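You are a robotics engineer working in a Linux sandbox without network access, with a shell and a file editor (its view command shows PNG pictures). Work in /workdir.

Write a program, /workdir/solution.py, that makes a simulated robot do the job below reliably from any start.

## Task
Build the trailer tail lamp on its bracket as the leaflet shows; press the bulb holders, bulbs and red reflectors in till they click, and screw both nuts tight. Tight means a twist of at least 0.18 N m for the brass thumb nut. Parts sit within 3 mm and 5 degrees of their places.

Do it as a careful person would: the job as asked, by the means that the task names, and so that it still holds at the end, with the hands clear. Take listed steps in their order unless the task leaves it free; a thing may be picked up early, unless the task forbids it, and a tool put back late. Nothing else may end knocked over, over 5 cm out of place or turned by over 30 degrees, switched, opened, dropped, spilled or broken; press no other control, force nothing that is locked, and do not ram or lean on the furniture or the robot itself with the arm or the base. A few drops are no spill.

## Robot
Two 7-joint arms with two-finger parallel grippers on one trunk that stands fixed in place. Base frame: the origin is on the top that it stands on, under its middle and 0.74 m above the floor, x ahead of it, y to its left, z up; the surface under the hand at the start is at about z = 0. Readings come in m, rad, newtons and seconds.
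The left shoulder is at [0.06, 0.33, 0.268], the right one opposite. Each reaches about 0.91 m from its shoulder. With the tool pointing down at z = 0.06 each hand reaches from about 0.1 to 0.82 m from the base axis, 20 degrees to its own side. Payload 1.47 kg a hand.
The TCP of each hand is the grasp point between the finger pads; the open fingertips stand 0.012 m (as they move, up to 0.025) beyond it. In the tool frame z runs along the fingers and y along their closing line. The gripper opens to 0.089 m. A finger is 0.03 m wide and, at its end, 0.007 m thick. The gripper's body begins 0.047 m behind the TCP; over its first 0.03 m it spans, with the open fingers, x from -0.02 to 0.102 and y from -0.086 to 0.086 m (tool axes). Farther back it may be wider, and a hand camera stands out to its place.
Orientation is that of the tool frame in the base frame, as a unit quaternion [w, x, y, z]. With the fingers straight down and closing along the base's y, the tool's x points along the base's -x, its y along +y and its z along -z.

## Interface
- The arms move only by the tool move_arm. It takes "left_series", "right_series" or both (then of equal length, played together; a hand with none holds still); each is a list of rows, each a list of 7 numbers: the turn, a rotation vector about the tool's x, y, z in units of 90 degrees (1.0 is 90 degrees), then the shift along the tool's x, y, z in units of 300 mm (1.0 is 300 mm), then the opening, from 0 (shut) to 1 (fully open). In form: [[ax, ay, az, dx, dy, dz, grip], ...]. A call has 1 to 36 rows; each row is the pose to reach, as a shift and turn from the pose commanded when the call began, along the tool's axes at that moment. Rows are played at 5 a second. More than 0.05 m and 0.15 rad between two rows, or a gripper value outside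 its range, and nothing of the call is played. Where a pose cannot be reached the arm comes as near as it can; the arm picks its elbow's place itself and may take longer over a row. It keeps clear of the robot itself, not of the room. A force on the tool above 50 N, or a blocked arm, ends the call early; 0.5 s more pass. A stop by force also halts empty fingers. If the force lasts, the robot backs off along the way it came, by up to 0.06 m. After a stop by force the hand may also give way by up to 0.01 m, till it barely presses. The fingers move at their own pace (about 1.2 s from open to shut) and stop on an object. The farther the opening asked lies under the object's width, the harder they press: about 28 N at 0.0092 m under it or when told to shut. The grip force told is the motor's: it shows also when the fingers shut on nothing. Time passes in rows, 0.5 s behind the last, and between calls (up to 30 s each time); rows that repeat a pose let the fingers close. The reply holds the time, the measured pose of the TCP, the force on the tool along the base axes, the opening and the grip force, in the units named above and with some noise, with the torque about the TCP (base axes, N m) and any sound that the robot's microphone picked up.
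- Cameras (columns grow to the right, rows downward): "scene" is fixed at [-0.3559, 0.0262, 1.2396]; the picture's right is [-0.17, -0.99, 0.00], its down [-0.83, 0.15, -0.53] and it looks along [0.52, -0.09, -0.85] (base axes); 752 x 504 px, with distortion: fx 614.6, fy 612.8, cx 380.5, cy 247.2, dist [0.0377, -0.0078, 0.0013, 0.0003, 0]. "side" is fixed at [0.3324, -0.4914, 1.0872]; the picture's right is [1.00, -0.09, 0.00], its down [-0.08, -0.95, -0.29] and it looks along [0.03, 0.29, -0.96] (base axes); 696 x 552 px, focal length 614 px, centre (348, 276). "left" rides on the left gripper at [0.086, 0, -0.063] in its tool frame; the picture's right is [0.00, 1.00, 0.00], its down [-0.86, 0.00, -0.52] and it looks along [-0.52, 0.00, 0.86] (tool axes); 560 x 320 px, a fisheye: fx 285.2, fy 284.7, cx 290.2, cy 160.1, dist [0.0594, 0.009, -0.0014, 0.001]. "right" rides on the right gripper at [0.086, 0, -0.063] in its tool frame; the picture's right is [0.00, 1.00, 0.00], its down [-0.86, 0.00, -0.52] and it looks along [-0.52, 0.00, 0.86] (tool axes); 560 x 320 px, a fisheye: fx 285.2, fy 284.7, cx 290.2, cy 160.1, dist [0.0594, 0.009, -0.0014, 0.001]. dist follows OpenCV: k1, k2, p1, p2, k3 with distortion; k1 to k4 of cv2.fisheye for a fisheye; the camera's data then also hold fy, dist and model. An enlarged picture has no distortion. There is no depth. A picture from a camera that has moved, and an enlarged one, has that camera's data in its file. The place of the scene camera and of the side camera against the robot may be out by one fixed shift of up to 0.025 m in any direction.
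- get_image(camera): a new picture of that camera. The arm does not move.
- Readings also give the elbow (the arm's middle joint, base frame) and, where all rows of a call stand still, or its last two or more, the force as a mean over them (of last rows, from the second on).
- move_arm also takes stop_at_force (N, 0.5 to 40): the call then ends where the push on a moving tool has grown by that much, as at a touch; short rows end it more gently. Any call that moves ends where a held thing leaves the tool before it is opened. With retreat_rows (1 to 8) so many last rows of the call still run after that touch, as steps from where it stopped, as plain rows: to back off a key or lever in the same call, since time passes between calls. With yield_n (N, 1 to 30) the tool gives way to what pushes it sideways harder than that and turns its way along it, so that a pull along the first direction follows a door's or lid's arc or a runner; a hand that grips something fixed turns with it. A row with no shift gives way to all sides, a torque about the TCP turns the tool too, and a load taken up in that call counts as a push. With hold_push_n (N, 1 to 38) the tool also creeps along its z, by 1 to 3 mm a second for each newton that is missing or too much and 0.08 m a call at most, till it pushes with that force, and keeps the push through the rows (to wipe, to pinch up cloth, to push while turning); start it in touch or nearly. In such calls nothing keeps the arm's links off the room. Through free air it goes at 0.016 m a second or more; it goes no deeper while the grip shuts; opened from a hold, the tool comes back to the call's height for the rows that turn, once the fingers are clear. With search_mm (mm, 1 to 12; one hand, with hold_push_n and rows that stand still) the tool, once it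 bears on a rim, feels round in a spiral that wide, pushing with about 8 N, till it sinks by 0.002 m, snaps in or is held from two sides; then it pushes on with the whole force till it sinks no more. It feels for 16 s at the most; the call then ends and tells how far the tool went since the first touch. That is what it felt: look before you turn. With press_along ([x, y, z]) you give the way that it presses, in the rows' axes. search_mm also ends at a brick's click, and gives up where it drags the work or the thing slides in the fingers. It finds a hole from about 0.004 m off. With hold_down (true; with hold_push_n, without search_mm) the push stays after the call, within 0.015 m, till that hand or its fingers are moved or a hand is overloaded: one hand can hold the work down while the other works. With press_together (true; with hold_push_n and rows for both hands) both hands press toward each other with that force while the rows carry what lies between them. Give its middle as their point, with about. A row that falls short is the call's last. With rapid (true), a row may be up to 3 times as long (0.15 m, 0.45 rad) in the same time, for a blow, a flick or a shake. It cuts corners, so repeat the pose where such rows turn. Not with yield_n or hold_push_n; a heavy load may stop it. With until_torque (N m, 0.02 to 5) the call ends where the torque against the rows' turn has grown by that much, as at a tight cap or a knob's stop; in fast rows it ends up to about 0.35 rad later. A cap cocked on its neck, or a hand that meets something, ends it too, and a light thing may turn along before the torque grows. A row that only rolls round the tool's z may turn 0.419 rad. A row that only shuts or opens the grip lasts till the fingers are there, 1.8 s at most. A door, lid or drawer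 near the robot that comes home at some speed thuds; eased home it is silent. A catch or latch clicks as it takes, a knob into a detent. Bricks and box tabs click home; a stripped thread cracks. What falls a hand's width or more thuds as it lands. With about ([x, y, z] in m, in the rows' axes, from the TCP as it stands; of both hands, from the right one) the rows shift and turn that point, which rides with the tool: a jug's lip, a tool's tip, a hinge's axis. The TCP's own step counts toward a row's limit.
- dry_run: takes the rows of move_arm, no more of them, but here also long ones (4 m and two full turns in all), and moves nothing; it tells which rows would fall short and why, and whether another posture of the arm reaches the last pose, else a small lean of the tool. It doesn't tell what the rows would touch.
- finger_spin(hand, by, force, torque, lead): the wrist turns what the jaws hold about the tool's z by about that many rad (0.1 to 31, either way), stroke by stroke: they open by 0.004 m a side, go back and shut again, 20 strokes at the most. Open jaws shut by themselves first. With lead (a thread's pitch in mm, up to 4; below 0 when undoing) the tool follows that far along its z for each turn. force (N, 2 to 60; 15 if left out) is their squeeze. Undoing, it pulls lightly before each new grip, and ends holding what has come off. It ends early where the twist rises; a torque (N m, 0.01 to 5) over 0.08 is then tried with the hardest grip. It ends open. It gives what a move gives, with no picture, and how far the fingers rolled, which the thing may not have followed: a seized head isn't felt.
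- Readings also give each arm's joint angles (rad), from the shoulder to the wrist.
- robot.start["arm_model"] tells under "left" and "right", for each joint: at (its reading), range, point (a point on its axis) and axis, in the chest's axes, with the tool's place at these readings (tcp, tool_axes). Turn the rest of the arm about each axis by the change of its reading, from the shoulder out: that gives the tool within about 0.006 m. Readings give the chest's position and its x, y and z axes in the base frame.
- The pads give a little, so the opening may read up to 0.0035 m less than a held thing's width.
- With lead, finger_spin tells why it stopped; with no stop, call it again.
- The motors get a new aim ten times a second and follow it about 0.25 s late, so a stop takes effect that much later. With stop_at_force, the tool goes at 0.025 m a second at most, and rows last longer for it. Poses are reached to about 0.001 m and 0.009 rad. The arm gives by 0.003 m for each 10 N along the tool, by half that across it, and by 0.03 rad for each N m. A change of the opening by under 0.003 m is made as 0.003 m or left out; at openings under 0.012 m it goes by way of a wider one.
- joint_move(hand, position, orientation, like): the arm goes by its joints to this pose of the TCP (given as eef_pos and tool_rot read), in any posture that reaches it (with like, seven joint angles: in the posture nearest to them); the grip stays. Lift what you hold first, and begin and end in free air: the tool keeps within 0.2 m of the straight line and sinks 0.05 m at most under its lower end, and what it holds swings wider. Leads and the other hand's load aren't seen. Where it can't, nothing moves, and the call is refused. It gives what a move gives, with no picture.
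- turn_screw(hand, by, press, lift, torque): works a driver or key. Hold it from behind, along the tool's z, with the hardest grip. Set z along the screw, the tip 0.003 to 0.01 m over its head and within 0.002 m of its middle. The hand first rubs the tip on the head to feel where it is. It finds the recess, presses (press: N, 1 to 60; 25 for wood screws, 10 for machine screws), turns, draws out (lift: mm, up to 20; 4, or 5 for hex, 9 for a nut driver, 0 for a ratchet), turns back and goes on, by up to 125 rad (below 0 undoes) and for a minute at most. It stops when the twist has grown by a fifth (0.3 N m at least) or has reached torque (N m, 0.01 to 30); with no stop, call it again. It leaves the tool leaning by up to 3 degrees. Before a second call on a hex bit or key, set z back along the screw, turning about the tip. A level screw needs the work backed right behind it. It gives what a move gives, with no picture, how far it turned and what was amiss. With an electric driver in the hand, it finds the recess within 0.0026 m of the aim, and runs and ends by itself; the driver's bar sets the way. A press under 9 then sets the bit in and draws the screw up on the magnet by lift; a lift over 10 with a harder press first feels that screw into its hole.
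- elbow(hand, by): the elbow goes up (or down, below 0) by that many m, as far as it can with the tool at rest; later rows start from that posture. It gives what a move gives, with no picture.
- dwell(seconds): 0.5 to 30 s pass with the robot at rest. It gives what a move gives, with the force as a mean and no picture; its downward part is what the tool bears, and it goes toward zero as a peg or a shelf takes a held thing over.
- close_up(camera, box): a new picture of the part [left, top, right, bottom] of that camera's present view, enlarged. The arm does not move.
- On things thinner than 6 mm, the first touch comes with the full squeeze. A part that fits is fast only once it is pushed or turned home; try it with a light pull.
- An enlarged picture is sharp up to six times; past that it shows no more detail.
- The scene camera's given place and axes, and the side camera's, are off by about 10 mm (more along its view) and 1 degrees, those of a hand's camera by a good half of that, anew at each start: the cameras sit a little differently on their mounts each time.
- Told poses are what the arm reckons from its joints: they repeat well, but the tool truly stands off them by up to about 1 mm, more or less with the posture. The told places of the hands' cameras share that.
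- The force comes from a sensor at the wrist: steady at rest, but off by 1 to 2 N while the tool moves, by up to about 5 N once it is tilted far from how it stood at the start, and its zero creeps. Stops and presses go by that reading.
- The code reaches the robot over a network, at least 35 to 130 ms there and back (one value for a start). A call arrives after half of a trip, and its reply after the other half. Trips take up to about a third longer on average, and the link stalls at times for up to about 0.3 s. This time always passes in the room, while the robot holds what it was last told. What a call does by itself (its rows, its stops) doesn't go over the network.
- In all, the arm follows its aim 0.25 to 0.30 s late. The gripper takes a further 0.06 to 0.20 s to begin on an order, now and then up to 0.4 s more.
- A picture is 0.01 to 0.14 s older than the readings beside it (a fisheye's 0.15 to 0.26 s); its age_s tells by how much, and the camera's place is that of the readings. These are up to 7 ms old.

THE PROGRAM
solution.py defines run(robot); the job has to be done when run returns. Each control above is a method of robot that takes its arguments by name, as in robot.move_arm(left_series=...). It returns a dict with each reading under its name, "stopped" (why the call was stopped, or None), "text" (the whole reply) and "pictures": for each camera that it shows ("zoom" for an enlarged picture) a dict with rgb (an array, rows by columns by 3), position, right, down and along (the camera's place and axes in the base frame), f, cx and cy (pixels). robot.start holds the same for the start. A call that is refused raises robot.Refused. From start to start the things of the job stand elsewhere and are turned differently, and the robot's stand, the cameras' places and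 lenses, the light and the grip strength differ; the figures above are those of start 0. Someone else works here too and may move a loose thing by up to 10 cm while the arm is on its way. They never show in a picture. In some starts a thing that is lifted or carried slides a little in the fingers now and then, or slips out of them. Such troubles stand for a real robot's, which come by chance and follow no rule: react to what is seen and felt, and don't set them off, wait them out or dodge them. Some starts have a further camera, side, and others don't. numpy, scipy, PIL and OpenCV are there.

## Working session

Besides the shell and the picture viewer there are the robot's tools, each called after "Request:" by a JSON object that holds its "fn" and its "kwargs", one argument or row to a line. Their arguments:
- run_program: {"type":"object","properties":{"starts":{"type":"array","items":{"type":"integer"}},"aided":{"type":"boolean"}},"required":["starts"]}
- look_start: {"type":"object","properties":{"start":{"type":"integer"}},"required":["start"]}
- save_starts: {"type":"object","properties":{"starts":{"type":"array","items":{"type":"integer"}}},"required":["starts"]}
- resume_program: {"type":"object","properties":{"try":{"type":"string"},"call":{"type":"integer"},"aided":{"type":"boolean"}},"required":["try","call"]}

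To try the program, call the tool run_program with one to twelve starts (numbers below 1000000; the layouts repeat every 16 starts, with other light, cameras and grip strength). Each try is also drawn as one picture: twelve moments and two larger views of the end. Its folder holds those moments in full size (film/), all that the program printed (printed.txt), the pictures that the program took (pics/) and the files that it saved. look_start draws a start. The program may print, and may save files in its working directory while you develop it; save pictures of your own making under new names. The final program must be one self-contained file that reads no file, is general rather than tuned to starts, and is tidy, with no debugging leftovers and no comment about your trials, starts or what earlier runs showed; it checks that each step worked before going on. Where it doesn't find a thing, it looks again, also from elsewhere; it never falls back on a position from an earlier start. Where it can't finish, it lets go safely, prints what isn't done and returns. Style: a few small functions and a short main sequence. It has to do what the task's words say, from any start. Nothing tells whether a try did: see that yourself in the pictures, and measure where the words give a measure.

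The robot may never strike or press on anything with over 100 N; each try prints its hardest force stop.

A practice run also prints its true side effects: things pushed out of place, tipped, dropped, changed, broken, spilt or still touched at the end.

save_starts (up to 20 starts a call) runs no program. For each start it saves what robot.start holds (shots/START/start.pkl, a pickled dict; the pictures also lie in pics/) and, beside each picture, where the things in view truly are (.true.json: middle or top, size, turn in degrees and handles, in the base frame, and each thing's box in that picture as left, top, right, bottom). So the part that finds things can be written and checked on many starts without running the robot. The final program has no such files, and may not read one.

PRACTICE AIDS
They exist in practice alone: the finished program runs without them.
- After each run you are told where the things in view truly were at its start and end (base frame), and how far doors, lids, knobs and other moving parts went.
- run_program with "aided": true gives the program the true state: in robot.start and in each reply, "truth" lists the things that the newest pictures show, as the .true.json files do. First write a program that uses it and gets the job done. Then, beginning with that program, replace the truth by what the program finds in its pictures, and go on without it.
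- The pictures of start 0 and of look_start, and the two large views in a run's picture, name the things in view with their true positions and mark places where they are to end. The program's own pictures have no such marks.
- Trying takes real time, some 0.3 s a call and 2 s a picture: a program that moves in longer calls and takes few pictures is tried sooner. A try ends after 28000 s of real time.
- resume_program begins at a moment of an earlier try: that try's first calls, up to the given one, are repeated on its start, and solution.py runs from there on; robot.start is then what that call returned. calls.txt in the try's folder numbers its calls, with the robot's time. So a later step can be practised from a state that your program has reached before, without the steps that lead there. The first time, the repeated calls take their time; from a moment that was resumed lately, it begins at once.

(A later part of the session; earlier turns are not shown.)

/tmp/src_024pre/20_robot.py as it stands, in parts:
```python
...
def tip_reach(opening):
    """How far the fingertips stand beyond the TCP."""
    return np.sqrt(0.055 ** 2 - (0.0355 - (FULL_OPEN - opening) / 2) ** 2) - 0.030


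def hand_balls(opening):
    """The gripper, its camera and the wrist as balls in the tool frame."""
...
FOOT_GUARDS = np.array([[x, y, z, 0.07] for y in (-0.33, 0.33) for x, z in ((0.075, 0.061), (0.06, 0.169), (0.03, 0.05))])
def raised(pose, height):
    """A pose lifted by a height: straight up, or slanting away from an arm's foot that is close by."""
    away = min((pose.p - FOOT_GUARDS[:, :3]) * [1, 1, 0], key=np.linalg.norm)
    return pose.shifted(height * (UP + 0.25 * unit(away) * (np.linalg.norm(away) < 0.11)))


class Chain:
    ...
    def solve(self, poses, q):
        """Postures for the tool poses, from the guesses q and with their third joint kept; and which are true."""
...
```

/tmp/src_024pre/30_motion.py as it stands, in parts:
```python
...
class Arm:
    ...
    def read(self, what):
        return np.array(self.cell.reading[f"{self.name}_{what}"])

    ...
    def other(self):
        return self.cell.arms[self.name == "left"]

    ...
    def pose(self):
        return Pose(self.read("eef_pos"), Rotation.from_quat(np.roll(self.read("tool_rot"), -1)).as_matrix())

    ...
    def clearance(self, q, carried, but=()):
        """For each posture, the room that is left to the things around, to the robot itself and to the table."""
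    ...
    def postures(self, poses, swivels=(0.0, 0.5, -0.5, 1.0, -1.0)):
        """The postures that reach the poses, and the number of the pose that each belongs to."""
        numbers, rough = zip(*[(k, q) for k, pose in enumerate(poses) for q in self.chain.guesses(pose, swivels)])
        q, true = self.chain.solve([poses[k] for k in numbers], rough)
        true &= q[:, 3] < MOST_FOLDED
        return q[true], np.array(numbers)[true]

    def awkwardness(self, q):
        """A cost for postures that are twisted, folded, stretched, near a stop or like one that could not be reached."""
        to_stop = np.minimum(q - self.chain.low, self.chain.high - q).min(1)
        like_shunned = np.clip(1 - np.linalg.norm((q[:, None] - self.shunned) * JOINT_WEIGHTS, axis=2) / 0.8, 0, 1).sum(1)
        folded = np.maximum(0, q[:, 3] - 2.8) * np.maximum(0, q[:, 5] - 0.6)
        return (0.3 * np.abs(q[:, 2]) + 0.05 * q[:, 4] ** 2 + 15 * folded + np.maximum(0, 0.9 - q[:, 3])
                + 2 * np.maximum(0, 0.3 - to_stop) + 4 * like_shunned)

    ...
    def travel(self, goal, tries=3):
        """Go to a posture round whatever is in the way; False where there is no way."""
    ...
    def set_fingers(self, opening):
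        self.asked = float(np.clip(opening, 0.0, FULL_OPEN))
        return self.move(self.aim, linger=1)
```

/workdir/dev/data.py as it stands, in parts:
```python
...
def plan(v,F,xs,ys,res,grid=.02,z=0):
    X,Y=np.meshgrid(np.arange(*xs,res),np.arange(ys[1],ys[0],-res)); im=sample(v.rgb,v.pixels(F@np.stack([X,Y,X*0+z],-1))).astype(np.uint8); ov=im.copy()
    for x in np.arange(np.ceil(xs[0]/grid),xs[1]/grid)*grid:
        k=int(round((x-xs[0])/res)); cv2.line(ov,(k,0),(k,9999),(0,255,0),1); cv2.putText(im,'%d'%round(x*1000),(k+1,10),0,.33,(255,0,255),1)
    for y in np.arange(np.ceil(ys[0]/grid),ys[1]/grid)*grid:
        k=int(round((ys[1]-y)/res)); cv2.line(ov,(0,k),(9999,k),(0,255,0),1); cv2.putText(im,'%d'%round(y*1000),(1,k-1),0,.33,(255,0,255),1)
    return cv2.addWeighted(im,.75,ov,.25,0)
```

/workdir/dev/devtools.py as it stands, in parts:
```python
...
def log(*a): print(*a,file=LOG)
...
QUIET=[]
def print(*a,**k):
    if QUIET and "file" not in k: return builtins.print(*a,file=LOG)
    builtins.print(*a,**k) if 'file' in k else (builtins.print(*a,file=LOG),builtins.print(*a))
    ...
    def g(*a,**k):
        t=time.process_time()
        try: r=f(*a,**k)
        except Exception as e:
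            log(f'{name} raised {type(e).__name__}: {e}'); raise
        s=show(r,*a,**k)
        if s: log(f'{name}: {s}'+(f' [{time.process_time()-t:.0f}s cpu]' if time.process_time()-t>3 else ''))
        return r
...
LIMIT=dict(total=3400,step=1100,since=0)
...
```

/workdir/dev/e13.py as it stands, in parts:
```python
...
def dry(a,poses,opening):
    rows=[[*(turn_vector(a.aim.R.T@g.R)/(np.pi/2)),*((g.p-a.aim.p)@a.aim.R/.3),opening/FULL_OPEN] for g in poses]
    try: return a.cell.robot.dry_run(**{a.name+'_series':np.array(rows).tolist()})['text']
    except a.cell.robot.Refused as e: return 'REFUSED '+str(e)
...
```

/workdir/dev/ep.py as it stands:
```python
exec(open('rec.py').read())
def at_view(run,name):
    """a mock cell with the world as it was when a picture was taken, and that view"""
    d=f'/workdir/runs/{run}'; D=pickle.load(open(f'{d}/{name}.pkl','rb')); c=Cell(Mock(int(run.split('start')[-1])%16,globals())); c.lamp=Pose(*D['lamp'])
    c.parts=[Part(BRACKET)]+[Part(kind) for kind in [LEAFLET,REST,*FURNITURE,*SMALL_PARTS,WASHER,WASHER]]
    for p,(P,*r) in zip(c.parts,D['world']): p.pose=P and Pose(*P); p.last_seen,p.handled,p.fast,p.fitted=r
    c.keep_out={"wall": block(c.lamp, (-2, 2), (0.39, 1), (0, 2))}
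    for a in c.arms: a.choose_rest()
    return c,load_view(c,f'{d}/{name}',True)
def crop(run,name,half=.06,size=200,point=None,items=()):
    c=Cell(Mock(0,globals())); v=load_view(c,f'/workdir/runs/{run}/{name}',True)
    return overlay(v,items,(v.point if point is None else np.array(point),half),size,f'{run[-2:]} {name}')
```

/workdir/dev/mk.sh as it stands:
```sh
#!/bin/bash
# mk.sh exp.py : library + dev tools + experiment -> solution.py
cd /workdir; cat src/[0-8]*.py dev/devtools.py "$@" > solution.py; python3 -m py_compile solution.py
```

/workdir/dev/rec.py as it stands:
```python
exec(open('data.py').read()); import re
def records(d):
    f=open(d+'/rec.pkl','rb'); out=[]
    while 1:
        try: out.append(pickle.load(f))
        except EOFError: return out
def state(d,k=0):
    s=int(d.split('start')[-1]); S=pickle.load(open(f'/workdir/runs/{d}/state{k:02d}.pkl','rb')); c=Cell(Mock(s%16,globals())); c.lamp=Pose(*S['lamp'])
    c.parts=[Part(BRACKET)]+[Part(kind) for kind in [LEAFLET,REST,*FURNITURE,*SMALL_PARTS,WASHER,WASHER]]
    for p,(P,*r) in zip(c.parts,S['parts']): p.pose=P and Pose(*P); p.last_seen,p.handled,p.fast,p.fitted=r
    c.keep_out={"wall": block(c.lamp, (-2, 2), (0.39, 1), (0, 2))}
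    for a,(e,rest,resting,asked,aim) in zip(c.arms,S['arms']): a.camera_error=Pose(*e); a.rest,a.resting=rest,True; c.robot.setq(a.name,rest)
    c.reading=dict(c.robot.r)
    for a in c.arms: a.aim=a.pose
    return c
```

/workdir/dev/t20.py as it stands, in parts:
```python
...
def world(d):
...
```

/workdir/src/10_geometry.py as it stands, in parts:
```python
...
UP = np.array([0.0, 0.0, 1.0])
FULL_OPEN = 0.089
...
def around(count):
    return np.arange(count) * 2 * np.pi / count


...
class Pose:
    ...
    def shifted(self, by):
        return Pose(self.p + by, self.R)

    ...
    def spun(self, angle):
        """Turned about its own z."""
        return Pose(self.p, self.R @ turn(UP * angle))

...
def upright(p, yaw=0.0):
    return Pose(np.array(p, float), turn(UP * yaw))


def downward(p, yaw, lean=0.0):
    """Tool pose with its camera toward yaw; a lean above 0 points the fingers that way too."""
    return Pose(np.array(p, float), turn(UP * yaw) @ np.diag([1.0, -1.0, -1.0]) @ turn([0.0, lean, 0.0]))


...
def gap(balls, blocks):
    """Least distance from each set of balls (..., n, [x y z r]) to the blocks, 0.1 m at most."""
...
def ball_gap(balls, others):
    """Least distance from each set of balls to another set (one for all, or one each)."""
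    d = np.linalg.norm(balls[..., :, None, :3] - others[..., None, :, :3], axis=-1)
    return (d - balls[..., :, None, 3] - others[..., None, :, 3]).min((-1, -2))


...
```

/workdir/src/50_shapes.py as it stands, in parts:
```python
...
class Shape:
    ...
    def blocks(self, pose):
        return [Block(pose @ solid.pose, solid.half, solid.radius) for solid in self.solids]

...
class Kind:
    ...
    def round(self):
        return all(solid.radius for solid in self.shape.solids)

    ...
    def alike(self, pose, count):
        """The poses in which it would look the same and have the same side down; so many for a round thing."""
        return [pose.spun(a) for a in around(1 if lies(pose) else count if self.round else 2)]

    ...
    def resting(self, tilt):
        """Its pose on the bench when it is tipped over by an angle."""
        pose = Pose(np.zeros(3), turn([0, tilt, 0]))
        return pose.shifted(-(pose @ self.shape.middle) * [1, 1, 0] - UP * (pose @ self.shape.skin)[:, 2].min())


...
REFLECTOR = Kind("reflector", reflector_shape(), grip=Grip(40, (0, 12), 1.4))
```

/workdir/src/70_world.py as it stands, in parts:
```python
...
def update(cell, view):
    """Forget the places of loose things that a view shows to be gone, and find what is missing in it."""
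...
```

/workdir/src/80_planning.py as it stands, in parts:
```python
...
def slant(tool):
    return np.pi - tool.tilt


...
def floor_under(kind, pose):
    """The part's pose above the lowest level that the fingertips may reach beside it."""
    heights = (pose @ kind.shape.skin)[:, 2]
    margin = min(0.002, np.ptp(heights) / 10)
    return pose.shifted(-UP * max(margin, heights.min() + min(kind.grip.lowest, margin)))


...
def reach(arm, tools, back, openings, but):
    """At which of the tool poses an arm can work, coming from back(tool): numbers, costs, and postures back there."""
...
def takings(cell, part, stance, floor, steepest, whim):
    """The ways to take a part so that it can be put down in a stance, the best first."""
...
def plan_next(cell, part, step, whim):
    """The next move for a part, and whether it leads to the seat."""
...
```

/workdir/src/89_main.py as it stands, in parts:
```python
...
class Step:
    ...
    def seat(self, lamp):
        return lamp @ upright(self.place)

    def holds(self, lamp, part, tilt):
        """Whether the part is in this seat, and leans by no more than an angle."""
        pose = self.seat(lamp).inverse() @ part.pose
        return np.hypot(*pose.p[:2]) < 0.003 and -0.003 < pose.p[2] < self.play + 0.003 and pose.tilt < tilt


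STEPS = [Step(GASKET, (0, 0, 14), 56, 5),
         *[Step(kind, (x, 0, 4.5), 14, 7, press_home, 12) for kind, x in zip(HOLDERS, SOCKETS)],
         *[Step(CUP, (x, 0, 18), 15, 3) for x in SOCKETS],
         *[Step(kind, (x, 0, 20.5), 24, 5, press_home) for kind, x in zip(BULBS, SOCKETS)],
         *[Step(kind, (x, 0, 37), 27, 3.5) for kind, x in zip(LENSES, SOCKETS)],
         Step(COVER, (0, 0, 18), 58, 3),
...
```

View /tmp/a.png

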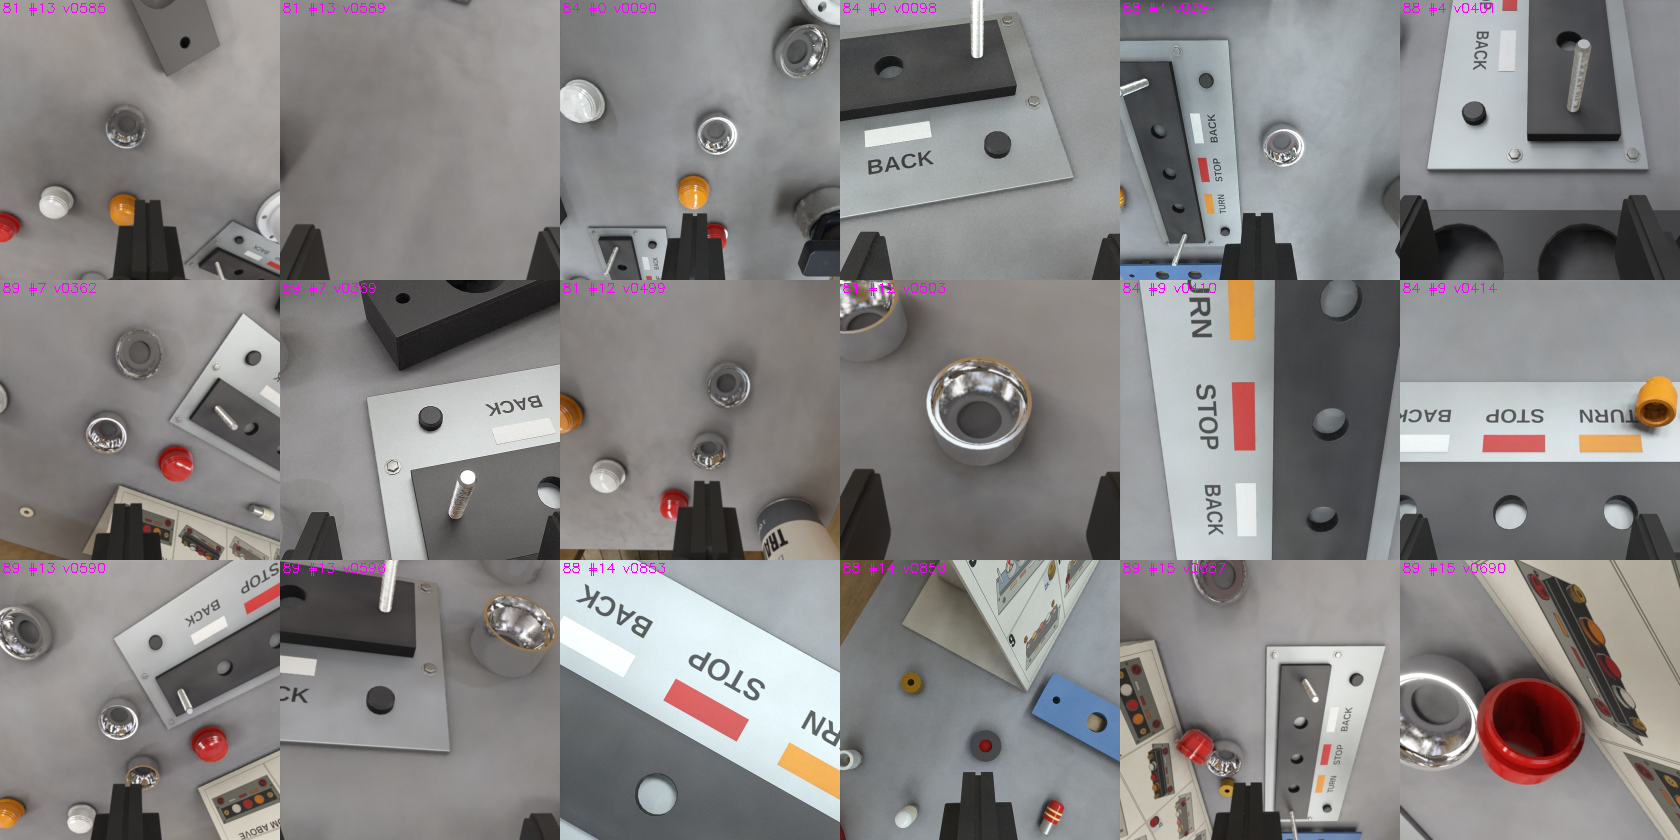

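```bash
cd /workdir/dev; cat > t54.py <<'E'
exec(open('ep.py').read()); import time
c,v=at_view('024_start81','v0185'); part=[p for p in c.parts if p.kind is REFLECTOR][1]; print(part.pose.p)
for p in c.parts:
    if p.pose and np.linalg.norm(p.middle-part.middle)<.25: print(p,p.middle,p.pose.yaw)
stance=REFLECTOR.resting(0); ways=takings(c,part,stance,floor_under(REFLECTOR,stance),1.25,0)
print(len(ways))
for w in ways:
    s,cost,q=w.approaches
    if s: print(w.arm.name,round(w.cost,2),round(slant(part.pose@w.hold),2),w.opening,len(s),cost.min().round(2))
t=time.time()
try: plan,f=plan_next(c,part,STEPS[19],0); print(plan.cost,f,plan.arm.name)
except Stuck as e: print(e)
print(time.time()-t)
E
export OMP_NUM_THREADS=1 OPENBLAS_NUM_THREADS=1; timeout 300 python3 t54.py; grep -h -A26 "^survey" ../runs/023_start70/log.txt ../runs/02*_start{65,38,1}/log.txt 2>/dev/null| grep "reflector"
```

```text
    reflector: [0.2664 0.1588 0.009 ] yaw0.00
    reflector: [0.0257 0.143  0.0066] yaw0.00
Stopped: the left arm cannot get there. Not fitted: gasket, orange holder, red holder, white holder, cup, cup, cup, orange bulb, red bulb, white bulb, orange lens, red lens, white lens, cover, washer, washer, nut, nut, reflector, reflector.
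```

```bash
cd /workdir/dev; export OMP_NUM_THREADS=1 OPENBLAS_NUM_THREADS=1; time timeout 100 python3 -u -X faulthandler t54.py; echo rc $?; uptime; ps aux --sort=-%cpu | head -5 | cut -c1-150
```

```text
[0.0801 0.2221 0.0001]
rack [0.1183 0.0904 0.0089] -1.6325317009656517
orange bulb [0.2166 0.1133 0.0125] 3.035546421952158
white bulb [-0.0769  0.0656  0.0102] -0.08043785981480073
nut [0.278  0.1141 0.0092] -9.236464356916167e-08
reflector [0.0801 0.2221 0.0072] -8.15931142091465e-08
washer [0.0914 0.0667 0.0206] 5.960219425671456e-08
washer [0.0942 0.1168 0.0204] 2.7078048938846162e-08
128
right 1.5 0.59 0.057999999999999996 9 0.49
right 2.2 0.59 0.049 9 0.48
right 2.39 0.59 0.057999999999999996 8 0.41
left 2.74 0.98 0.057999999999999996 7 0.38
right 2.74 0.98 0.057999999999999996 17 0.18
right 3.09 0.59 0.049 8 0.4
left 3.44 0.98 0.049 7 0.38
right 3.44 0.98 0.049 17 0.18
rc 124
 07:31:57 up 13:51,  0 users,  load average: 0.98, 0.77, 0.38
USER       PID %CPU %MEM    VSZ   RSS TTY      STAT START   TIME COMMAND
root        51  0.4  0.0      0     0 ?        S    Dec29   3:37 [kswapd0]
root         1  0.3  0.3  67324 14104 ?        S<Ll Dec29   2:37 /process_api --firecracker-init --addr 0.0.0.0:2024 --max-ws-buffer-size 32768 --bloc
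root      9317  0.1  0.0      0     0 ?        I    07:22   0:01 [kdamond.0]
real	1m40.012s
user	1m39.388s
sys	0m0.097s
```

```bash
cd /workdir/dev; export OMP_NUM_THREADS=1 OPENBLAS_NUM_THREADS=1; ls -d ../runs/01[56]_* | xargs -n1 basename | paste -sd' '; timeout 560 python3 -u t20.py t1 38 35 44
```

```text
015_start0 015_start1 016_start34 016_start35 016_start36 016_start37 016_start38 016_start39 016_start41 016_start43 016_start44 016_start45 016_start46 016_start47
```

```bash
cd /workdir/dev; export OMP_NUM_THREADS=1 OPENBLAS_NUM_THREADS=1; cat > t55.py <<'E'
exec(open('t20.py').read().split("if __name__")[0])
c=world('/workdir/runs/015_start1')
for st in STEPS[:19]:
    p=[p for p in c.parts if p.kind is st.kind and not p.fitted][0]; p.pose,p.fitted=st.seat(c.lamp),True
part=[p for p in c.parts if p.kind is REFLECTOR and not p.fitted][0]; st=STEPS[19]; print(st.seat(c.lamp).p)
part.pose=upright([.45,-.1,0]); a=c.arms[1]
targets=REFLECTOR.alike(st.seat(c.lamp).shifted(UP*st.play),48)
for cost,hold in holds(REFLECTOR.grip,[floor_under(REFLECTOR,part.pose),upright([0,0,-REFLECTOR.grip.lowest])]):
    sl=slant(targets[0]@hold)
    if sl>.85: continue
    for a in c.arms:
        tools=[t@hold for t in targets]; hand=hand_balls(.049); hand[hand[:,3]>.01,3]+=.004
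        q,k=a.postures(tools)
        if not len(q): continue
        room=a.clearance(q,hand,[part]); m=(room-[.0003,.001,-.0005])[:,:2].min(1); b=np.argmax(m)
        n=reach(a,tools,lambda t:raised(t,.055),(.049,),[part])[0]
        print(a.name,round(cost,2),round(sl,2),hold.p,len(q),room[b],len(n))
E
timeout 200 python3 -u t55.py; diff <(grep -A12 "def clearance" /tmp/src_023b/30_motion.py) <(grep -A12 "def clearance" ../src/30_motion.py)
```

```text
[ 0.1544 -0.3694  0.004 ]
left 1.15 0.0 [0.009  0.     0.0254] 222 [ 0.0063 -0.0792  0.0103] 0
left 1.15 0.0 [0.009  0.     0.0254] 225 [ 0.0063 -0.0792  0.0103] 0
left 1.15 0.0 [-0.009   0.      0.0254] 225 [ 0.0063 -0.0792  0.0103] 0
left 1.15 0.0 [-0.009   0.      0.0254] 222 [ 0.0063 -0.0792  0.0103] 0
left 0.17 0.0 [0.     0.     0.0254] 225 [ 0.0063 -0.0878  0.0103] 0
left 0.17 0.0 [0.     0.     0.0254] 225 [ 0.0063 -0.0878  0.0103] 0
left 1.22 0.2 [-0.0044  0.      0.028 ] 145 [ 0.007 -0.045  0.011] 0
right 1.22 0.2 [-0.0044  0.      0.028 ] 20 [ 0.0019 -0.01    0.011 ] 0
left 1.22 0.2 [-0.0044  0.      0.028 ] 130 [ 0.007 -0.045  0.011] 0
right 1.22 0.2 [-0.0044  0.      0.028 ] 4 [-0.013  -0.0097  0.011 ] 0
left 1.56 0.2 [-0.0136  0.      0.0282] 142 [ 0.0026 -0.0365  0.0113] 0
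right 1.56 0.2 [-0.0136  0.      0.0282] 20 [-0.0081 -0.0077  0.0113] 0
left 1.56 0.2 [-0.0136  0.      0.0282] 127 [ 0.0026 -0.0365  0.0113] 0
right 1.56 0.2 [-0.0136  0.      0.0282] 8 [-0.0069 -0.0009  0.0113] 0
left 0.45 0.2 [0.0079 0.     0.0278] 155 [ 0.0069 -0.0551  0.0109] 0
right 0.45 0.2 [0.0079 0.     0.0278] 17 [-0.007  -0.0156  0.0109] 0
left 0.45 0.2 [0.0079 0.     0.0278] 140 [-0.0021 -0.0551  0.0109] 0
right 0.45 0.2 [0.0079 0.     0.0278] 2 [ 0.0069 -0.0165  0.0109] 0
left 1.27 0.2 [0.0048 0.     0.0282] 155 [ 0.0073 -0.0525  0.0113] 0
right 1.27 0.2 [0.0048 0.     0.0282] 18 [-0.0072 -0.0127  0.0113] 0
left 1.27 0.2 [0.0048 0.     0.0282] 140 [ 0.0002 -0.0525  0.0113] 0
left 1.47 0.39 [-0.0097  0.      0.0295] 125 [-0.008  -0.0165  0.0115] 0
right 1.47 0.39 [-0.0097  0.      0.0295] 14 [-0.0081 -0.0057  0.0115] 0
left 1.47 0.39 [-0.0097  0.      0.0295] 118 [ 0.0034 -0.0047  0.0115] 0
right 1.47 0.39 [-0.0097  0.      0.0295] 14 [-0.0081 -0.0057  0.0115] 0
left 0.48 0.39 [0.0028 0.     0.0292] 134 [ 0.0059 -0.0224  0.0113] 0
right 0.48 0.39 [0.0028 0.     0.0292] 14 [-0.0131 -0.0124  0.0113] 0
left 0.48 0.39 [0.0028 0.     0.0292] 127 [-0.0028 -0.0159  0.0113] 0
right 0.48 0.39 [0.0028 0.     0.0292] 14 [-0.0131 -0.0124  0.0113] 0
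left 1.36 0.39 [-0.0001  0.      0.0297] 131 [ 0.0034 -0.0201  0.0117] 0
right 1.36 0.39 [-0.0001  0.      0.0297] 17 [-0.0138 -0.0102  0.0117] 0
left 1.36 0.39 [-0.0001  0.      0.0297] 124 [-0.001  -0.0135  0.0117] 0
right 1.36 0.39 [-0.0001  0.      0.0297] 17 [-0.0138 -0.0102  0.0117] 0
left 0.5 0.59 [-0.0032  0.      0.0296] 125 [-0.0098 -0.0169  0.0114] 0
right 0.5 0.59 [-0.0032  0.      0.0296] 12 [-0.0093 -0.0196  0.0114] 0
left 0.5 0.59 [-0.0032  0.      0.0296] 120 [-0.005  -0.003   0.0114] 0
right 0.5 0.59 [-0.0032  0.      0.0296] 10 [-0.0093 -0.0196  0.0114] 0
left 1.4 0.59 [-0.005   0.      0.0296] 125 [-0.0101 -0.0167  0.0114] 0
right 1.4 0.59 [-0.005   0.      0.0296] 12 [-0.0087 -0.0181  0.0114] 0
left 1.4 0.59 [-0.005   0.      0.0296] 120 [-0.0049 -0.0015  0.0114] 0
right 1.4 0.59 [-0.005   0.      0.0296] 12 [-0.0087 -0.0181  0.0114] 0
left 0.55 0.79 [-0.0077  0.      0.0293] 113 [-0.0162 -0.0135  0.0117] 0
right 0.55 0.79 [-0.0077  0.      0.0293] 15 [-0.0133 -0.0044  0.0117] 0
left 0.55 0.79 [-0.0077  0.      0.0293] 110 [-0.0162 -0.0044  0.0021] 0
right 0.55 0.79 [-0.0077  0.      0.0293] 82 [-0.0133 -0.0061  0.0021] 0
left 1.52 0.79 [-0.0105  0.      0.0293] 113 [-0.0162 -0.0123  0.0117] 0
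right 1.52 0.79 [-0.0105  0.      0.0293] 15 [-0.0133 -0.0042  0.0117] 0
left 1.52 0.79 [-0.0105  0.      0.0293] 110 [-0.0162 -0.0022  0.0021] 0
right 1.52 0.79 [-0.0105  0.      0.0293] 86 [-0.0133 -0.0021  0.0021] 0
7,8c7,9
<         robot = [gap(balls[:, 2:], self.cell.own), ball_gap(balls[:, 5:][:, own[5:]], FOOT_GUARDS) + 0.002,
<                  ball_gap(balls[:, big], other[other[:, 3] > 0.02]) - 0.036, ball_gap(balls[:, 10:][:, big[10:]], balls[:, :4]) - 0.005]
---
>         guards = np.r_[FOOT_GUARDS, [[*self.other.chain.shoulder, 0.143]]]
>         robot = [gap(balls[:, 2:], self.cell.own), ball_gap(balls[:, 5:][:, own[5:]], guards) + 0.002,
>                  ball_gap(balls[:, big], other[other[:, 3] > 0.02]) - 0.051, ball_gap(balls[:, 10:][:, big[10:]], balls[:, :4]) - 0.005]
13d13
<         """The postures that reach the poses, and the number of the pose that each belongs to."""
```

```bash
cd /workdir/dev; export OMP_NUM_THREADS=1 OPENBLAS_NUM_THREADS=1; cat t47.py; timeout 200 python3 -u t47.py | cut -c1-260 | head -30; python3 - <<'E'
import pickle,collections,re
f=open('/workdir/runs/022_start38/dry.pkl','rb'); C=collections.Counter()
while 1:
    try: r=pickle.load(f)
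    except EOFError: break
    C[re.sub(r'[\d.]+(, [\d.]+)*','#',r['text'])[:330]]+=1
for k,v in C.most_common(8): print(v,k)
E
```

```text
exec(open('rec.py').read())
for d in sorted(glob.glob('/workdir/runs/02[1-3]_start*')):
    if not os.path.exists(d+'/rec.pkl'): continue
    c=Cell(Mock(int(d.split('start')[-1])%16,globals()))
    try: R=records(d)
    except Exception: continue
    for r in R:
        if 'other arm' in r['text']:
            B={a.name:a.chain.balls(np.array([r['after'][a.name][0]]),hand_balls(r['after'][a.name][1]))[0] for a in c.arms}
            h=r['hand']; o='left' if h=='right' else 'right'; A,O=B[h],B[o]
            D=np.linalg.norm(A[:,None,:3]-O[None,:,:3],axis=2)-A[:,None,3]-O[None,:,3]; i,j=np.unravel_index(D.argmin(),D.shape)
            F=np.linalg.norm(A[:,None,:3]-FOOT_GUARDS[None,:,:3],axis=2)-A[:,None,3]-.07; F[:5]=1; k,m=np.unravel_index(F.argmin(),F.shape)
            print(d[-11:],r['n'],h,'q',np.round(r['after'][h][0],2),'other',np.round(r['after'][o][0],2),'gap',round(D[i,j]*1e3),i,j,A[i].round(3),O[j].round(3),'foot',round(F[k,m]*1e3),k,m,'own',np.round(gap(A[None,2:],c.own)*1e3))
print([r['text'] for r in R if r['control']=='finger_spin'][-1][-400:])
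/021_start2 393 right q [ 1.35  0.2   0.2   2.17 -0.06  0.78 -2.88] other [-0.48 -0.5  -0.    1.3  -0.01  1.7   0.01] gap 43 13 0 [0.081 0.189 0.207 0.024] [0.074 0.303 0.268 0.062] foot 53 13 4 own [37.]
/021_start5 22 left q [ 1.44  0.77 -0.14  1.32  0.11  1.06  3.06] other [-0.48 -0.5  -0.01  1.31 -0.01  1.7   0.01] gap 28 20 1 [ 0.209 -0.305  0.28   0.046] [ 0.074 -0.303  0.268  0.062] foot 12 39 1 own [32.]
/021_start5 130 left q [ 2.05  0.37 -0.55  2.13  0.88  0.76  1.22] other [-0.47 -0.5  -0.01  1.31 -0.01  1.7   0.01] gap 42 20 1 [ 0.092 -0.156  0.246  0.046] [ 0.074 -0.303  0.268  0.062] foot 18 56 1 own [34.]
/021_start5 246 left q [ 1.6   0.28  0.07  2.17 -0.03  0.69  2.32] other [-0.47 -0.5  -0.01  1.31 -0.01  1.7   0.01] gap 52 22 2 [ 0.012 -0.152  0.326  0.046] [ 0.022 -0.311  0.345  0.062] foot 46 56 1 own [10.]
/021_start5 332 right q [ 1.28  0.41  0.05  1.89 -0.03  0.84 -0.02] other [-0.47 -0.5  -0.01  1.3  -0.02  1.7   0.01] gap 47 20 0 [0.19  0.202 0.283 0.046] [0.074 0.303 0.268 0.062] foot 55 39 4 own [77.]
/021_start5 482 right q [ 1.05  0.35  0.64  2.17 -0.31  0.71 -0.74] other [-0.47 -0.5  -0.01  1.3  -0.02  1.7   0.01] gap 54 22 2 [0.008 0.151 0.327 0.046] [0.023 0.311 0.345 0.062] foot 42 56 4 own [25.]
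/021_start8 438 right q [ 1.9   0.57 -0.59  1.96  0.48  0.34 -0.03] other [-0.48 -0.5  -0.01  1.3  -0.01  1.7   0.01] gap 46 20 0 [0.191 0.204 0.257 0.046] [0.074 0.304 0.268 0.062] foot 39 39 4 own [56.]
/021_start8 500 right q [ 2.02  0.27 -0.54  2.18  0.2   0.74  1.24] other [-0.48 -0.5  -0.01  1.3  -0.01  1.7   0.01] gap 50 20 0 [0.098 0.148 0.275 0.046] [0.074 0.304 0.268 0.062] foot 47 39 4 own [54.]
023_start64 182 right q [ 0.75  0.32  0.96  1.95 -0.31  1.41  0.  ] other [ 0.12 -0.5  -0.    1.3  -0.02  1.7   0.01] gap 46 11 0 [0.03  0.192 0.201 0.022] [0.056 0.3   0.268 0.062] foot 53 11 4 own [41.]
023_start64 184 right q [ 0.74  0.3   0.96  1.94 -0.3   1.43 -0.01] other [ 0.12 -0.5  -0.    1.3  -0.02  1.7   0.01] gap 42 11 0 [0.03  0.191 0.211 0.022] [0.056 0.3   0.268 0.062] foot 56 11 4 own [43.]
023_start64 185 right q [ 0.74  0.3   0.96  1.94 -0.3   1.43 -0.01] other [ 0.12 -0.5  -0.    1.3  -0.02  1.7   0.01] gap 42 11 0 [0.03  0.191 0.211 0.022] [0.056 0.3   0.268 0.062] foot 56 11 4 own [43.]
023_start64 186 right q [ 0.74  0.3   0.96  1.94 -0.3   1.43 -0.01] other [ 0.12 -0.5  -0.    1.3  -0.02  1.7   0.01] gap 42 11 0 [0.03  0.191 0.211 0.022] [0.056 0.3   0.268 0.062] foot 56 11 4 own [43.]
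023_start64 187 right q [ 0.74  0.3   0.96  1.94 -0.3   1.43 -0.01] other [ 0.12 -0.5  -0.    1.3  -0.02  1.7   0.01] gap 42 11 0 [0.03  0.191 0.211 0.022] [0.056 0.3   0.268 0.062] foot 56 11 4 own [43.]
023_start65 21 left q [ 1.33  0.31 -0.02  1.69  0.    1.14  2.71] other [-0.48 -0.5  -0.01  1.3  -0.01  1.7   0.01] gap 47 39 1 [ 0.128 -0.197  0.277  0.011] [ 0.074 -0.303  0.268  0.062] foot 81 23 1 own [90.]
023_start79 481 right q [ 1.27  0.31  0.41  2.2   0.11  0.59 -1.32] other [-0.48 -0.5  -0.01  1.31 -0.01  1.7   0.01] gap 54 21 0 [0.026 0.15  0.286 0.046] [0.074 0.303 0.268 0.062] foot 50 56 4 own [17.]
023_start79 491 right q [ 0.81  0.33  0.86  2.19 -0.2   0.74 -1.07] other [-0.48 -0.5  -0.01  1.3  -0.01  1.7   0.01] gap 57 20 0 [0.026 0.146 0.278 0.046] [0.074 0.303 0.268 0.062] foot 50 56 4 own [37.]
ight_wrist_torque: [-0.05, -0.05, -0.07]
right_gripper_width: 0.0696
right_gripper_force: 0.1
right_joint angles: [0.197, -0.504, 0.002, 1.311, 0.002, 1.691, 0.002]
right_elbow: [-0.0341, -0.3491, 0.5501]
chest position: [-0.0, 0.0002, 0.268]
chest axes: [[1.0, 0.0, 0.0], [0.0, 1.0, 0.0], [0.0, 0.0, 1.0]]
fingers rolled: 0.297
strokes: 2
stopped: the twist at the wrist rose to the torque asked for
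230 right hand would fall short: row # (row #: the arm would meet the robot's body; short by # m and # rad; no clear posture reaches the last pose from here)
128 left hand would fall short: row # (row #: the arm would meet the other arm; short by # m and # rad; no clear posture reaches the last pose from here)
112 left hand would fall short: row # (row #: the arm would meet the robot's body; short by # m and # rad; no clear posture reaches the last pose from here)
12 left hand would fall short: row # (row #: the arm is stretched; short by # m and # rad; no clear posture reaches the last pose from here)
8 right hand would fall short: row # (row #: joint # at its end (# is at the shoulder); short by # m and # rad; no clear posture reaches the last pose from here)
```

```bash
cd /workdir/dev; export OMP_NUM_THREADS=1 OPENBLAS_NUM_THREADS=1; cat > t56.py <<'E'
exec(open('rec.py').read())
c=state('023_start70',17)
for st in STEPS[17:19]:
    p=[p for p in c.parts if p.kind is st.kind and not p.fitted][0]; p.pose,p.fitted=st.seat(c.lamp),True
part=[p for p in c.parts if p.kind is REFLECTOR and not p.fitted][0]; st=STEPS[19]; print(st.seat(c.lamp).p,[a.rest for a in c.arms])
part.pose=upright([.45,-.1,0])
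targets=REFLECTOR.alike(st.seat(c.lamp).shifted(UP*st.play),96)
def terms(self,q,carried,but):
    balls=self.chain.balls(q,carried); other=self.other.chain.balls(self.other.rest[None],hand_balls(FULL_OPEN))[0]; big,own=balls[0,:,3]>.02,balls[0,:,3]>.003
    return np.c_[gap(balls,[*self.cell.blocks(but)]),gap(balls[:,2:],self.cell.own),ball_gap(balls[:,5:][:,own[5:]],FOOT_GUARDS)+.002,ball_gap(balls[:,10:][:,big[10:]],balls[:,:4])-.005,
      ball_gap(balls[:,5:][:,own[5:]],np.array([[*self.other.chain.shoulder,.143]]))+.002,ball_gap(balls[:,big],other[other[:,3]>.02])-.051]
print('things own foot self shoulder other')
for cost,hold in list(holds(REFLECTOR.grip,[floor_under(REFLECTOR,part.pose),upright([0,0,-REFLECTOR.grip.lowest])]))[::2]:
    sl=slant(targets[0]@hold)
    if sl>1.2: continue
    for a in c.arms:
        tools=[t@h for t in targets for h in(hold,hold.spun(np.pi))]; hand=hand_balls(.049)
        q,k=a.postures(tools)
        if not len(q): continue
        T=terms(a,q,hand,[part]); m=np.minimum(T[:,0]*3,T[:,1:].min(1)); b=np.argmax(m)
        if m[b]>-.008: print(a.name,round(cost,2),round(sl,2),hold.p[0].round(3),(T[b]*1000).round(),'back',(-tools[k[b]].R[:2,2]).round(2),'cam',tools[k[b]].R[:2,0].round(2),q[b].round(1))
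E
timeout 200 python3 -u t56.py; tail -5 ../runs/023_start70/calls.txt | cut -c1-150; grep "STEP 1[67]" ../runs/023_start70/log.txt
```

```text
[ 0.1533 -0.3703  0.004 ] [array([-0.5, -0.5,  0. ,  1.3,  0. ,  1.7,  0. ]), array([-0.5, -0.5,  0. ,  1.3,  0. ,  1.7,  0. ])]
things own foot self shoulder other
left 1.47 0.39 -0.01 [  3.  18.   3. 367.  -3.   6.] back [0.38 0.05] cam [0.92 0.12] [ 1.   1.4  1.   0.7 -0.6  1.3  1.6]
left 0.5 0.59 -0.003 [ -1.  15.  -4. 368.  11.  26.] back [0.55 0.07] cam [0.82 0.11] [1.1 1.3 0.5 0.6 0.1 1.3 1.4]
left 1.4 0.59 -0.005 [ -1.  16.  -2. 368.   4.   6.] back [0.55 0.07] cam [0.82 0.11] [ 1.4  1.4 -0.5  0.5  1.1  1.5  1.2]
right 0.55 1.18 -0.016 [ -2.  11.  -6.  81. 557. 429.] back [-0.   -0.92] cam [0.   0.38] [-0.1  0.7 -1.   2.6  0.7  1.6  2.7]
841 1988.4 s move_arm
842 1989.2 s move_arm
843 2055.6 s finger_spin
844 2056.4 s move_arm
845 2121.0 s finger_spin
#### STEP 16 nut at call 829 clock 1269
#### STEP 17 nut at call 884 clock 1511
```

```bash
cd /workdir/dev; cat > e15.py <<'E'
exec(open('/workdir/dev/e13.py').read().split('def run(')[0])
QUIET.append(1)
def run(robot):
    LIMIT.update(total=90000,step=90000)
    c=world(robot,'016_start38'); F=open('dry.pkl','wb'); peg=np.array([.1535,-.370,.008]); L,R=c.arms
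    def tool(yaw,lean): 
        t=downward([0,0,0],yaw,lean); return t.shifted(peg+UP*(.002+.015*abs(np.sin(lean)))-t.R[:,2]*tip_reach(.04))
    def sweep(a,yaw,lean,tag):
        t=tool(yaw,lean); line=[t.shifted([.04,0,.04])]+[t.shifted([x,0,0]) for x in np.linspace(.036,-.032,35)]
        txt=dry(a,line,.049); pickle.dump(dict(tag=tag,arm=a.name,q=a.joints,other=a.other.joints,yaw=yaw,lean=lean,line=[(p.p,p.R) for p in line],text=txt),F); F.flush()
    def goto(a,t,want):
        q,_=a.postures([t]); q=q[[want(x) for x in q]]; q=q[np.argsort(a.awkwardness(q))]
        for x in q[:3]:
            if a.travel(x,3): return True
        log('cannot go'); return False
    L.set_fingers(.049); R.set_fingers(.049)
    for q0 in (None,.5,1.4):
        if q0 is not None: R.rest=R.rest.copy(); R.rest[0]=q0; R.resting=False
        for side in (0,1):
            if goto(L,tool(np.pi*side,.5 if side else -.5).shifted([.05,0,.08]),lambda x:True):
                for lean in (.2,.3,.4,.5,.6):
                    for yaw in np.arange(-.5,.3,.125): sweep(L,yaw+np.pi*side,lean if side else -lean,q0)
    for yaw0 in around(6):
        if goto(R,tool(yaw0,0).shifted([.06,0,.1]),lambda x:abs(x[4])>2):
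            for lean in (-.3,-.15,0,.15,.3):
                for yaw in yaw0+np.array([-.39,-.13,.13,.39]): sweep(R,yaw,lean,'fold')
E
./mk.sh dev/e15.py; grep -A27 "^survey" ../runs/023_start70/log.txt | awk -F'[][]' '{print $1,$2}' | head -12
```

```text
survey: lamp   0.2194 -0.2503  0.    
    bracket:   0.1963 -0.2503  0.035 
    leaflet:   0.4879 -0.2465  0.1339
    gasket's rest:   0.2379 -0.0233  0.0054
    gasket:   0.2379 -0.0233  0.0134
    cover:   0.1177 -0.449   0.0174
    rack:  0.1352 0.0776 0.0085
    tape:  0.5316 0.302  0.0223
    can:   0.5359 -0.7983  0.0639
    orange holder:  0.233  0.082  0.0118
    red holder:  0.3993 0.1427 0.0151
    white holder:   0.0543 -0.1121  0.014 
```

Request:
{"fn": "run_program", "kwargs": {
  "starts": [38]
}}

```text
start 38: the program ran to its end; ended at 79 s after 156 calls; force stops 0; side effects: none; picture: runs/025_start38/film.png
truly, at the start (base frame, m): blue lamp gasket middle [0.238, -0.023, 0.014], turned 1.0 degrees; black lamp cover middle [0.117, -0.449, 0.017], turned 2.0 degrees; chrome reflector cup middle [0.299, -0.198, 0.013], turned -103.0 degrees; orange lamp lens middle [0.31, -0.399, 0.019], turned 67.0 degrees; chrome reflector cup middle [0.067, -0.667, 0.013], turned 67.0 degrees; red lamp lens middle [-0.013, -0.228, 0.019], turned -156.0 degrees; chrome reflector cup middle [0.302, -0.649, 0.013], turned 15.0 degrees; white lamp lens middle [0.082, -0.576, 0.019], turned -90.0 degrees; nylon washer middle [0.111, 0.105, 0.02], turned -94.0 degrees; nylon washer middle [0.108, 0.056, 0.02], turned -94.0 degrees; orange bulb holder middle [0.233, 0.082, 0.014], turned 115.0 degrees; orange lamp bulb middle [0.098, -0.109, 0.01], turned 113.0 degrees; red bulb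 holder middle [0.4, 0.142, 0.014], turned 7.0 degrees; red lamp bulb middle [-0.015, -0.131, 0.009], turned 157.0 degrees; white bulb holder middle [0.054, -0.111, 0.014], turned -13.0 degrees; white lamp bulb middle [0.16, -0.267, 0.013], turned 27.0 degrees
truly, at the end (base frame, m): blue lamp gasket middle [0.238, -0.023, 0.014], turned 1.0 degrees; black lamp cover middle [0.117, -0.449, 0.017], turned 2.0 degrees; chrome reflector cup middle [0.299, -0.198, 0.013], turned -103.0 degrees; orange lamp lens middle [0.31, -0.399, 0.019], turned 67.0 degrees; chrome reflector cup middle [0.067, -0.667, 0.013], turned 67.0 degrees; red lamp lens middle [-0.013, -0.228, 0.019], turned -156.0 degrees; chrome reflector cup middle [0.302, -0.649, 0.013], turned 15.0 degrees; white lamp lens middle [0.082, -0.576, 0.019], turned -90.0 degrees; nylon washer middle [0.111, 0.105, 0.02], turned -94.0 degrees; nylon washer middle [0.108, 0.056, 0.02], turned -94.0 degrees; orange bulb holder middle [0.233, 0.082, 0.014], turned 115.0 degrees; orange lamp bulb middle [0.098, -0.109, 0.01], turned 113.0 degrees; red bulb holder middle [0.4, 0.142, 0.014], turned 7.0 degrees; red lamp bulb middle [-0.015, -0.131, 0.009], turned 157.0 degrees; white bulb holder middle [0.054, -0.111, 0.014], turned -13.0 degrees; white lamp bulb middle [0.16, -0.267, 0.013], turned 27.0 degrees
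```

```bash
cd /workdir/dev; export OMP_NUM_THREADS=1 OPENBLAS_NUM_THREADS=1; grep -v "joint\|move_" ../runs/025_start38/log.txt | head; cat > t57.py <<'E'
exec(open('rec.py').read()); import collections,sys
f=open(f'/workdir/runs/{sys.argv[1]}/dry.pkl','rb'); T=collections.defaultdict(list)
while 1:
    try: r=pickle.load(f)
    except EOFError: break
    m=re.search(r'row (\d+): (.*?);',r['text']); xs=np.r_[40,np.linspace(36,-32,35)]
    k={'the arm would meet the other arm':'o',"the arm would meet the robot's body":'b','the arm is stretched':'s'}.get(m[2],'j') if m else ' '
    T[(r['arm'],r['tag'],round(r['other'][0],1),round(r['lean'],2))].append(f"{r['yaw']:.2f}:{(xs[int(m[1])-2] if int(m[1])>1 else 99) if m else -40:3.0f}{k}")
for k,v in T.items(): print(k,' '.join(v))
E
python3 t57.py 025_start38
```

```text
cannot go
cannot go
cannot go
cannot go
cannot go
cannot go
cannot go
('right', 'fold', np.float64(-0.5), -0.3) -0.39: -8b -0.13: -4b 0.13:  2b 0.39:  8b 0.66: 18b 0.92: 99b 1.18: 99b 1.44: 99b 1.70: 99b 1.96: 99b 2.22: 99b 2.48: 99b 3.80: 99b 4.06: 99b 4.32: 99b 4.58: 40b 4.85: 12b 5.11:  6b 5.37: -4b 5.63:  8j
('right', 'fold', np.float64(-0.5), -0.15) -0.39: 40b -0.13: 40b 0.13: 40b 0.39: 40b 0.66: 40b 0.92: 40b 1.18: 99b 1.44: 99b 1.70: 99b 1.96: 40b 2.22: 99b 2.48: 99b 3.80: 40b 4.06: 99b 4.32: 99b 4.58: 99b 4.85: 32b 5.11:  8b 5.37: 12b 5.63: 12b
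('right', 'fold', np.float64(-0.5), 0) -0.39: 28b -0.13: 30b 0.13: 28b 0.39: 24b 0.66: 40b 0.92: 99b 1.18: 99b 1.44: 99b 1.70: 40b 1.96: 32b 2.22: 40b 2.48: 99b 3.80: 40b 4.06: 99b 4.32: 99b 4.58: 99b 4.85: 40b 5.11: 26b 5.37: 24b 5.63: 30b
('right', 'fold', np.float64(-0.5), 0.15) -0.39: 99b -0.13: 99b 0.13: 99b 0.39: 34b 0.66: 40b 0.92: 99b 1.18: 99b 1.44: 99b 1.70: 32b 1.96: 20b 2.22: 40b 2.48: 99b 3.80: 40b 4.06: 40b 4.32: 99b 4.58: 99b 4.85: 99b 5.11: 40b 5.37: 40b 5.63: 99b
('right', 'fold', np.float64(-0.5), 0.3) -0.39: 99b -0.13: 99b 0.13: 99b 0.39: 99b 0.66: 99b 0.92: 99b 1.18: 99b 1.44: 40b 1.70: 16b 1.96: 12b 2.22: 30b 2.48: 40b 3.80: 20b 4.06: 99b 4.32: 99b 4.58: 99b 4.85: 99b 5.11: 99b 5.37: 99b 5.63: 99b
```

```bash
cd /workdir/dev; export OMP_NUM_THREADS=1 OPENBLAS_NUM_THREADS=1; cat > t58.py <<'E'
exec(open('t56.py').read().split("print('things own")[0])
peg=np.array([.1535,-.370,.008]); a=c.arms[1]; print(a.chain.low,a.chain.high)
def tool(yaw,lean): 
    t=downward([0,0,0],yaw,lean); return t.shifted(peg+UP*(.002+.015*abs(np.sin(lean)))-t.R[:,2]*tip_reach(.04))
rng=np.random.default_rng(0)
for yaw,lean in [(-.39,-.2),(-.39,-.3),(-.13,-.3),(-.13,-.4),(0,-.4),(0,-.5),(.1,-.5),(np.pi-.13,.3),(np.pi,.4)]:
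    t=tool(yaw,lean); g=rng.uniform(a.chain.low+.1,a.chain.high-.1,(600,7)); g[:,3]=rng.uniform(2.3,3,600); g[:,2]=np.round(g[:,2]*4)/4
    q,ok=a.chain.solve([t]*len(g),g); q=q[ok]
    if not len(q): print(yaw,lean,'none'); continue
    T=terms(a,q,hand_balls(.049),[part]); m=T[:,1:4].min(1); print('--',round(yaw,2),lean,len(q))
    seen=set()
    for b in np.argsort(-m.round(3)+.001*np.abs(q[:,2])):
        key=tuple(q[b].round(0))
        if key not in seen and len(seen)<3: seen.add(key); print((T[b,:4]*1000).round(),q[b].round(2))
f=open('/workdir/runs/025_start38/dry.pkl','rb'); r=pickle.load(f); print(r['q'],r['text'])
E
timeout 200 python3 -u t58.py
```

```text
[ 0.1533 -0.3703  0.004 ] [array([-0.5, -0.5,  0. ,  1.3,  0. ,  1.7,  0. ]), array([-0.5, -0.5,  0. ,  1.3,  0. ,  1.7,  0. ])]
[-3.0543 -2.0246 -3.0543 -0.0524 -3.0543 -1.6581 -3.0543] [3.0543 2.0595 3.0543 3.1591 3.0543 3.1067 3.0543]
-- -0.39 -0.2 9
[ 1. 15. -1.  9.] [-2.19 -1.6   1.5   3.06 -1.84 -1.58  1.42]
[ 1. 16. -1.  9.] [ 1.39 -1.59 -1.5   3.06  1.84 -1.57 -1.44]
[ 1. 16. -1.  9.] [-1.8   1.04  1.75  3.01  2.05 -1.07 -1.67]
-- -0.39 -0.3 23
[-2. 29. 11. 38.] [ 0.53  0.16 -1.    2.76 -2.96 -0.61  2.88]
[-2. 29. 11. 38.] [-1.32  0.16  1.    2.76  2.95 -0.61 -2.89]
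[-2. 29. 11. 34.] [-1.53  0.23  1.25  2.77  2.83 -0.63 -2.72]
-- -0.13 -0.3 17
[ 4. 23.  9. 33.] [-1.4   0.22  1.25  2.78  2.79 -0.63 -2.81]
[ 4. 23.  9. 32.] [ 0.87  0.23 -1.25  2.77 -2.9  -0.61  2.65]
[ 4. 23.  9. 30.] [-2.08 -0.82  1.5   2.87 -2.27 -0.9   1.79]
-- -0.13 -0.4 100
[ 1. 24. 10. 63.] [-0.92  0.26  0.75  2.69  2.86 -0.69 -2.9 ]
[ 1. 24. 10. 61.] [ 0.43  0.26 -0.75  2.68 -2.99 -0.67  2.79]
[ 1. 24. 10. 56.] [ 0.63  0.33 -1.    2.69 -2.87 -0.69  2.63]
-- 0 -0.4 75
[ 4. 21.  6. 61.] [-0.85  0.25  0.75  2.7   2.83 -0.69 -2.93]
[ 4. 21.  6. 54.] [ 0.71  0.32 -1.    2.69 -2.91 -0.68  2.61]
[ 4. 21.  6. 51.] [ 0.9   0.45 -1.25  2.71 -2.72 -0.72  2.36]
-- 0 -0.5 282
[ 1. 23.  8. 40.] [-0.2  -0.41  0.    3.06 -0.11  0.98 -0.11]
[ 1. 23.  8. 25.] [-0.59 -0.45  0.5   3.06  0.14  0.98 -0.3 ]
[ 1. 23.  8. 25.] [ 0.41 -0.51 -0.75  3.04 -0.49  1.07  0.18]
-- 0.1 -0.5 286
[ 2. 21.  5. 37.] [-0.15 -0.42  0.    3.07 -0.14  0.98 -0.14]
[ 2. 21.  5. 23.] [-0.54 -0.46  0.5   3.07  0.12  0.98 -0.33]
[ 2. 21.  5. 69.] [ 0.57  0.38 -0.75  2.61 -2.98 -0.74  2.68]
-- 3.01 0.3 27
[  4. -18. -29.  42.] [-0.97  0.12  0.75  2.76  2.96 -0.6   0.09]
[  4. -18. -29.  32.] [ 0.87  0.23 -1.25  2.77 -2.91 -0.61 -0.49]
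[  4. -18. -29.  31.] [-1.56  0.42  1.5   2.81  2.54 -0.71  0.67]
-- 3.14 0.4 100
[  4.  -4. -20.  53.] [-0.4   0.2   0.25  2.69  2.98 -0.67  0.01]
[  4.  -4. -20.  56.] [-0.62  0.21  0.5   2.69  2.91 -0.68  0.1 ]
[  4.  -4. -20.  54.] [-0.85  0.25  0.75  2.7   2.83 -0.69  0.21]
[-0.998 -0.517  0.518  2.756 -2.813 -0.866  2.389] right hand would fall short: row 25, 26, 27, 28, 29, 30, 31, 32, 33, 34, 35, 36 (row 25: the arm would meet the robot's body; short by 0.004 m and 0.0 rad; no clear posture reaches the last pose from here)
```

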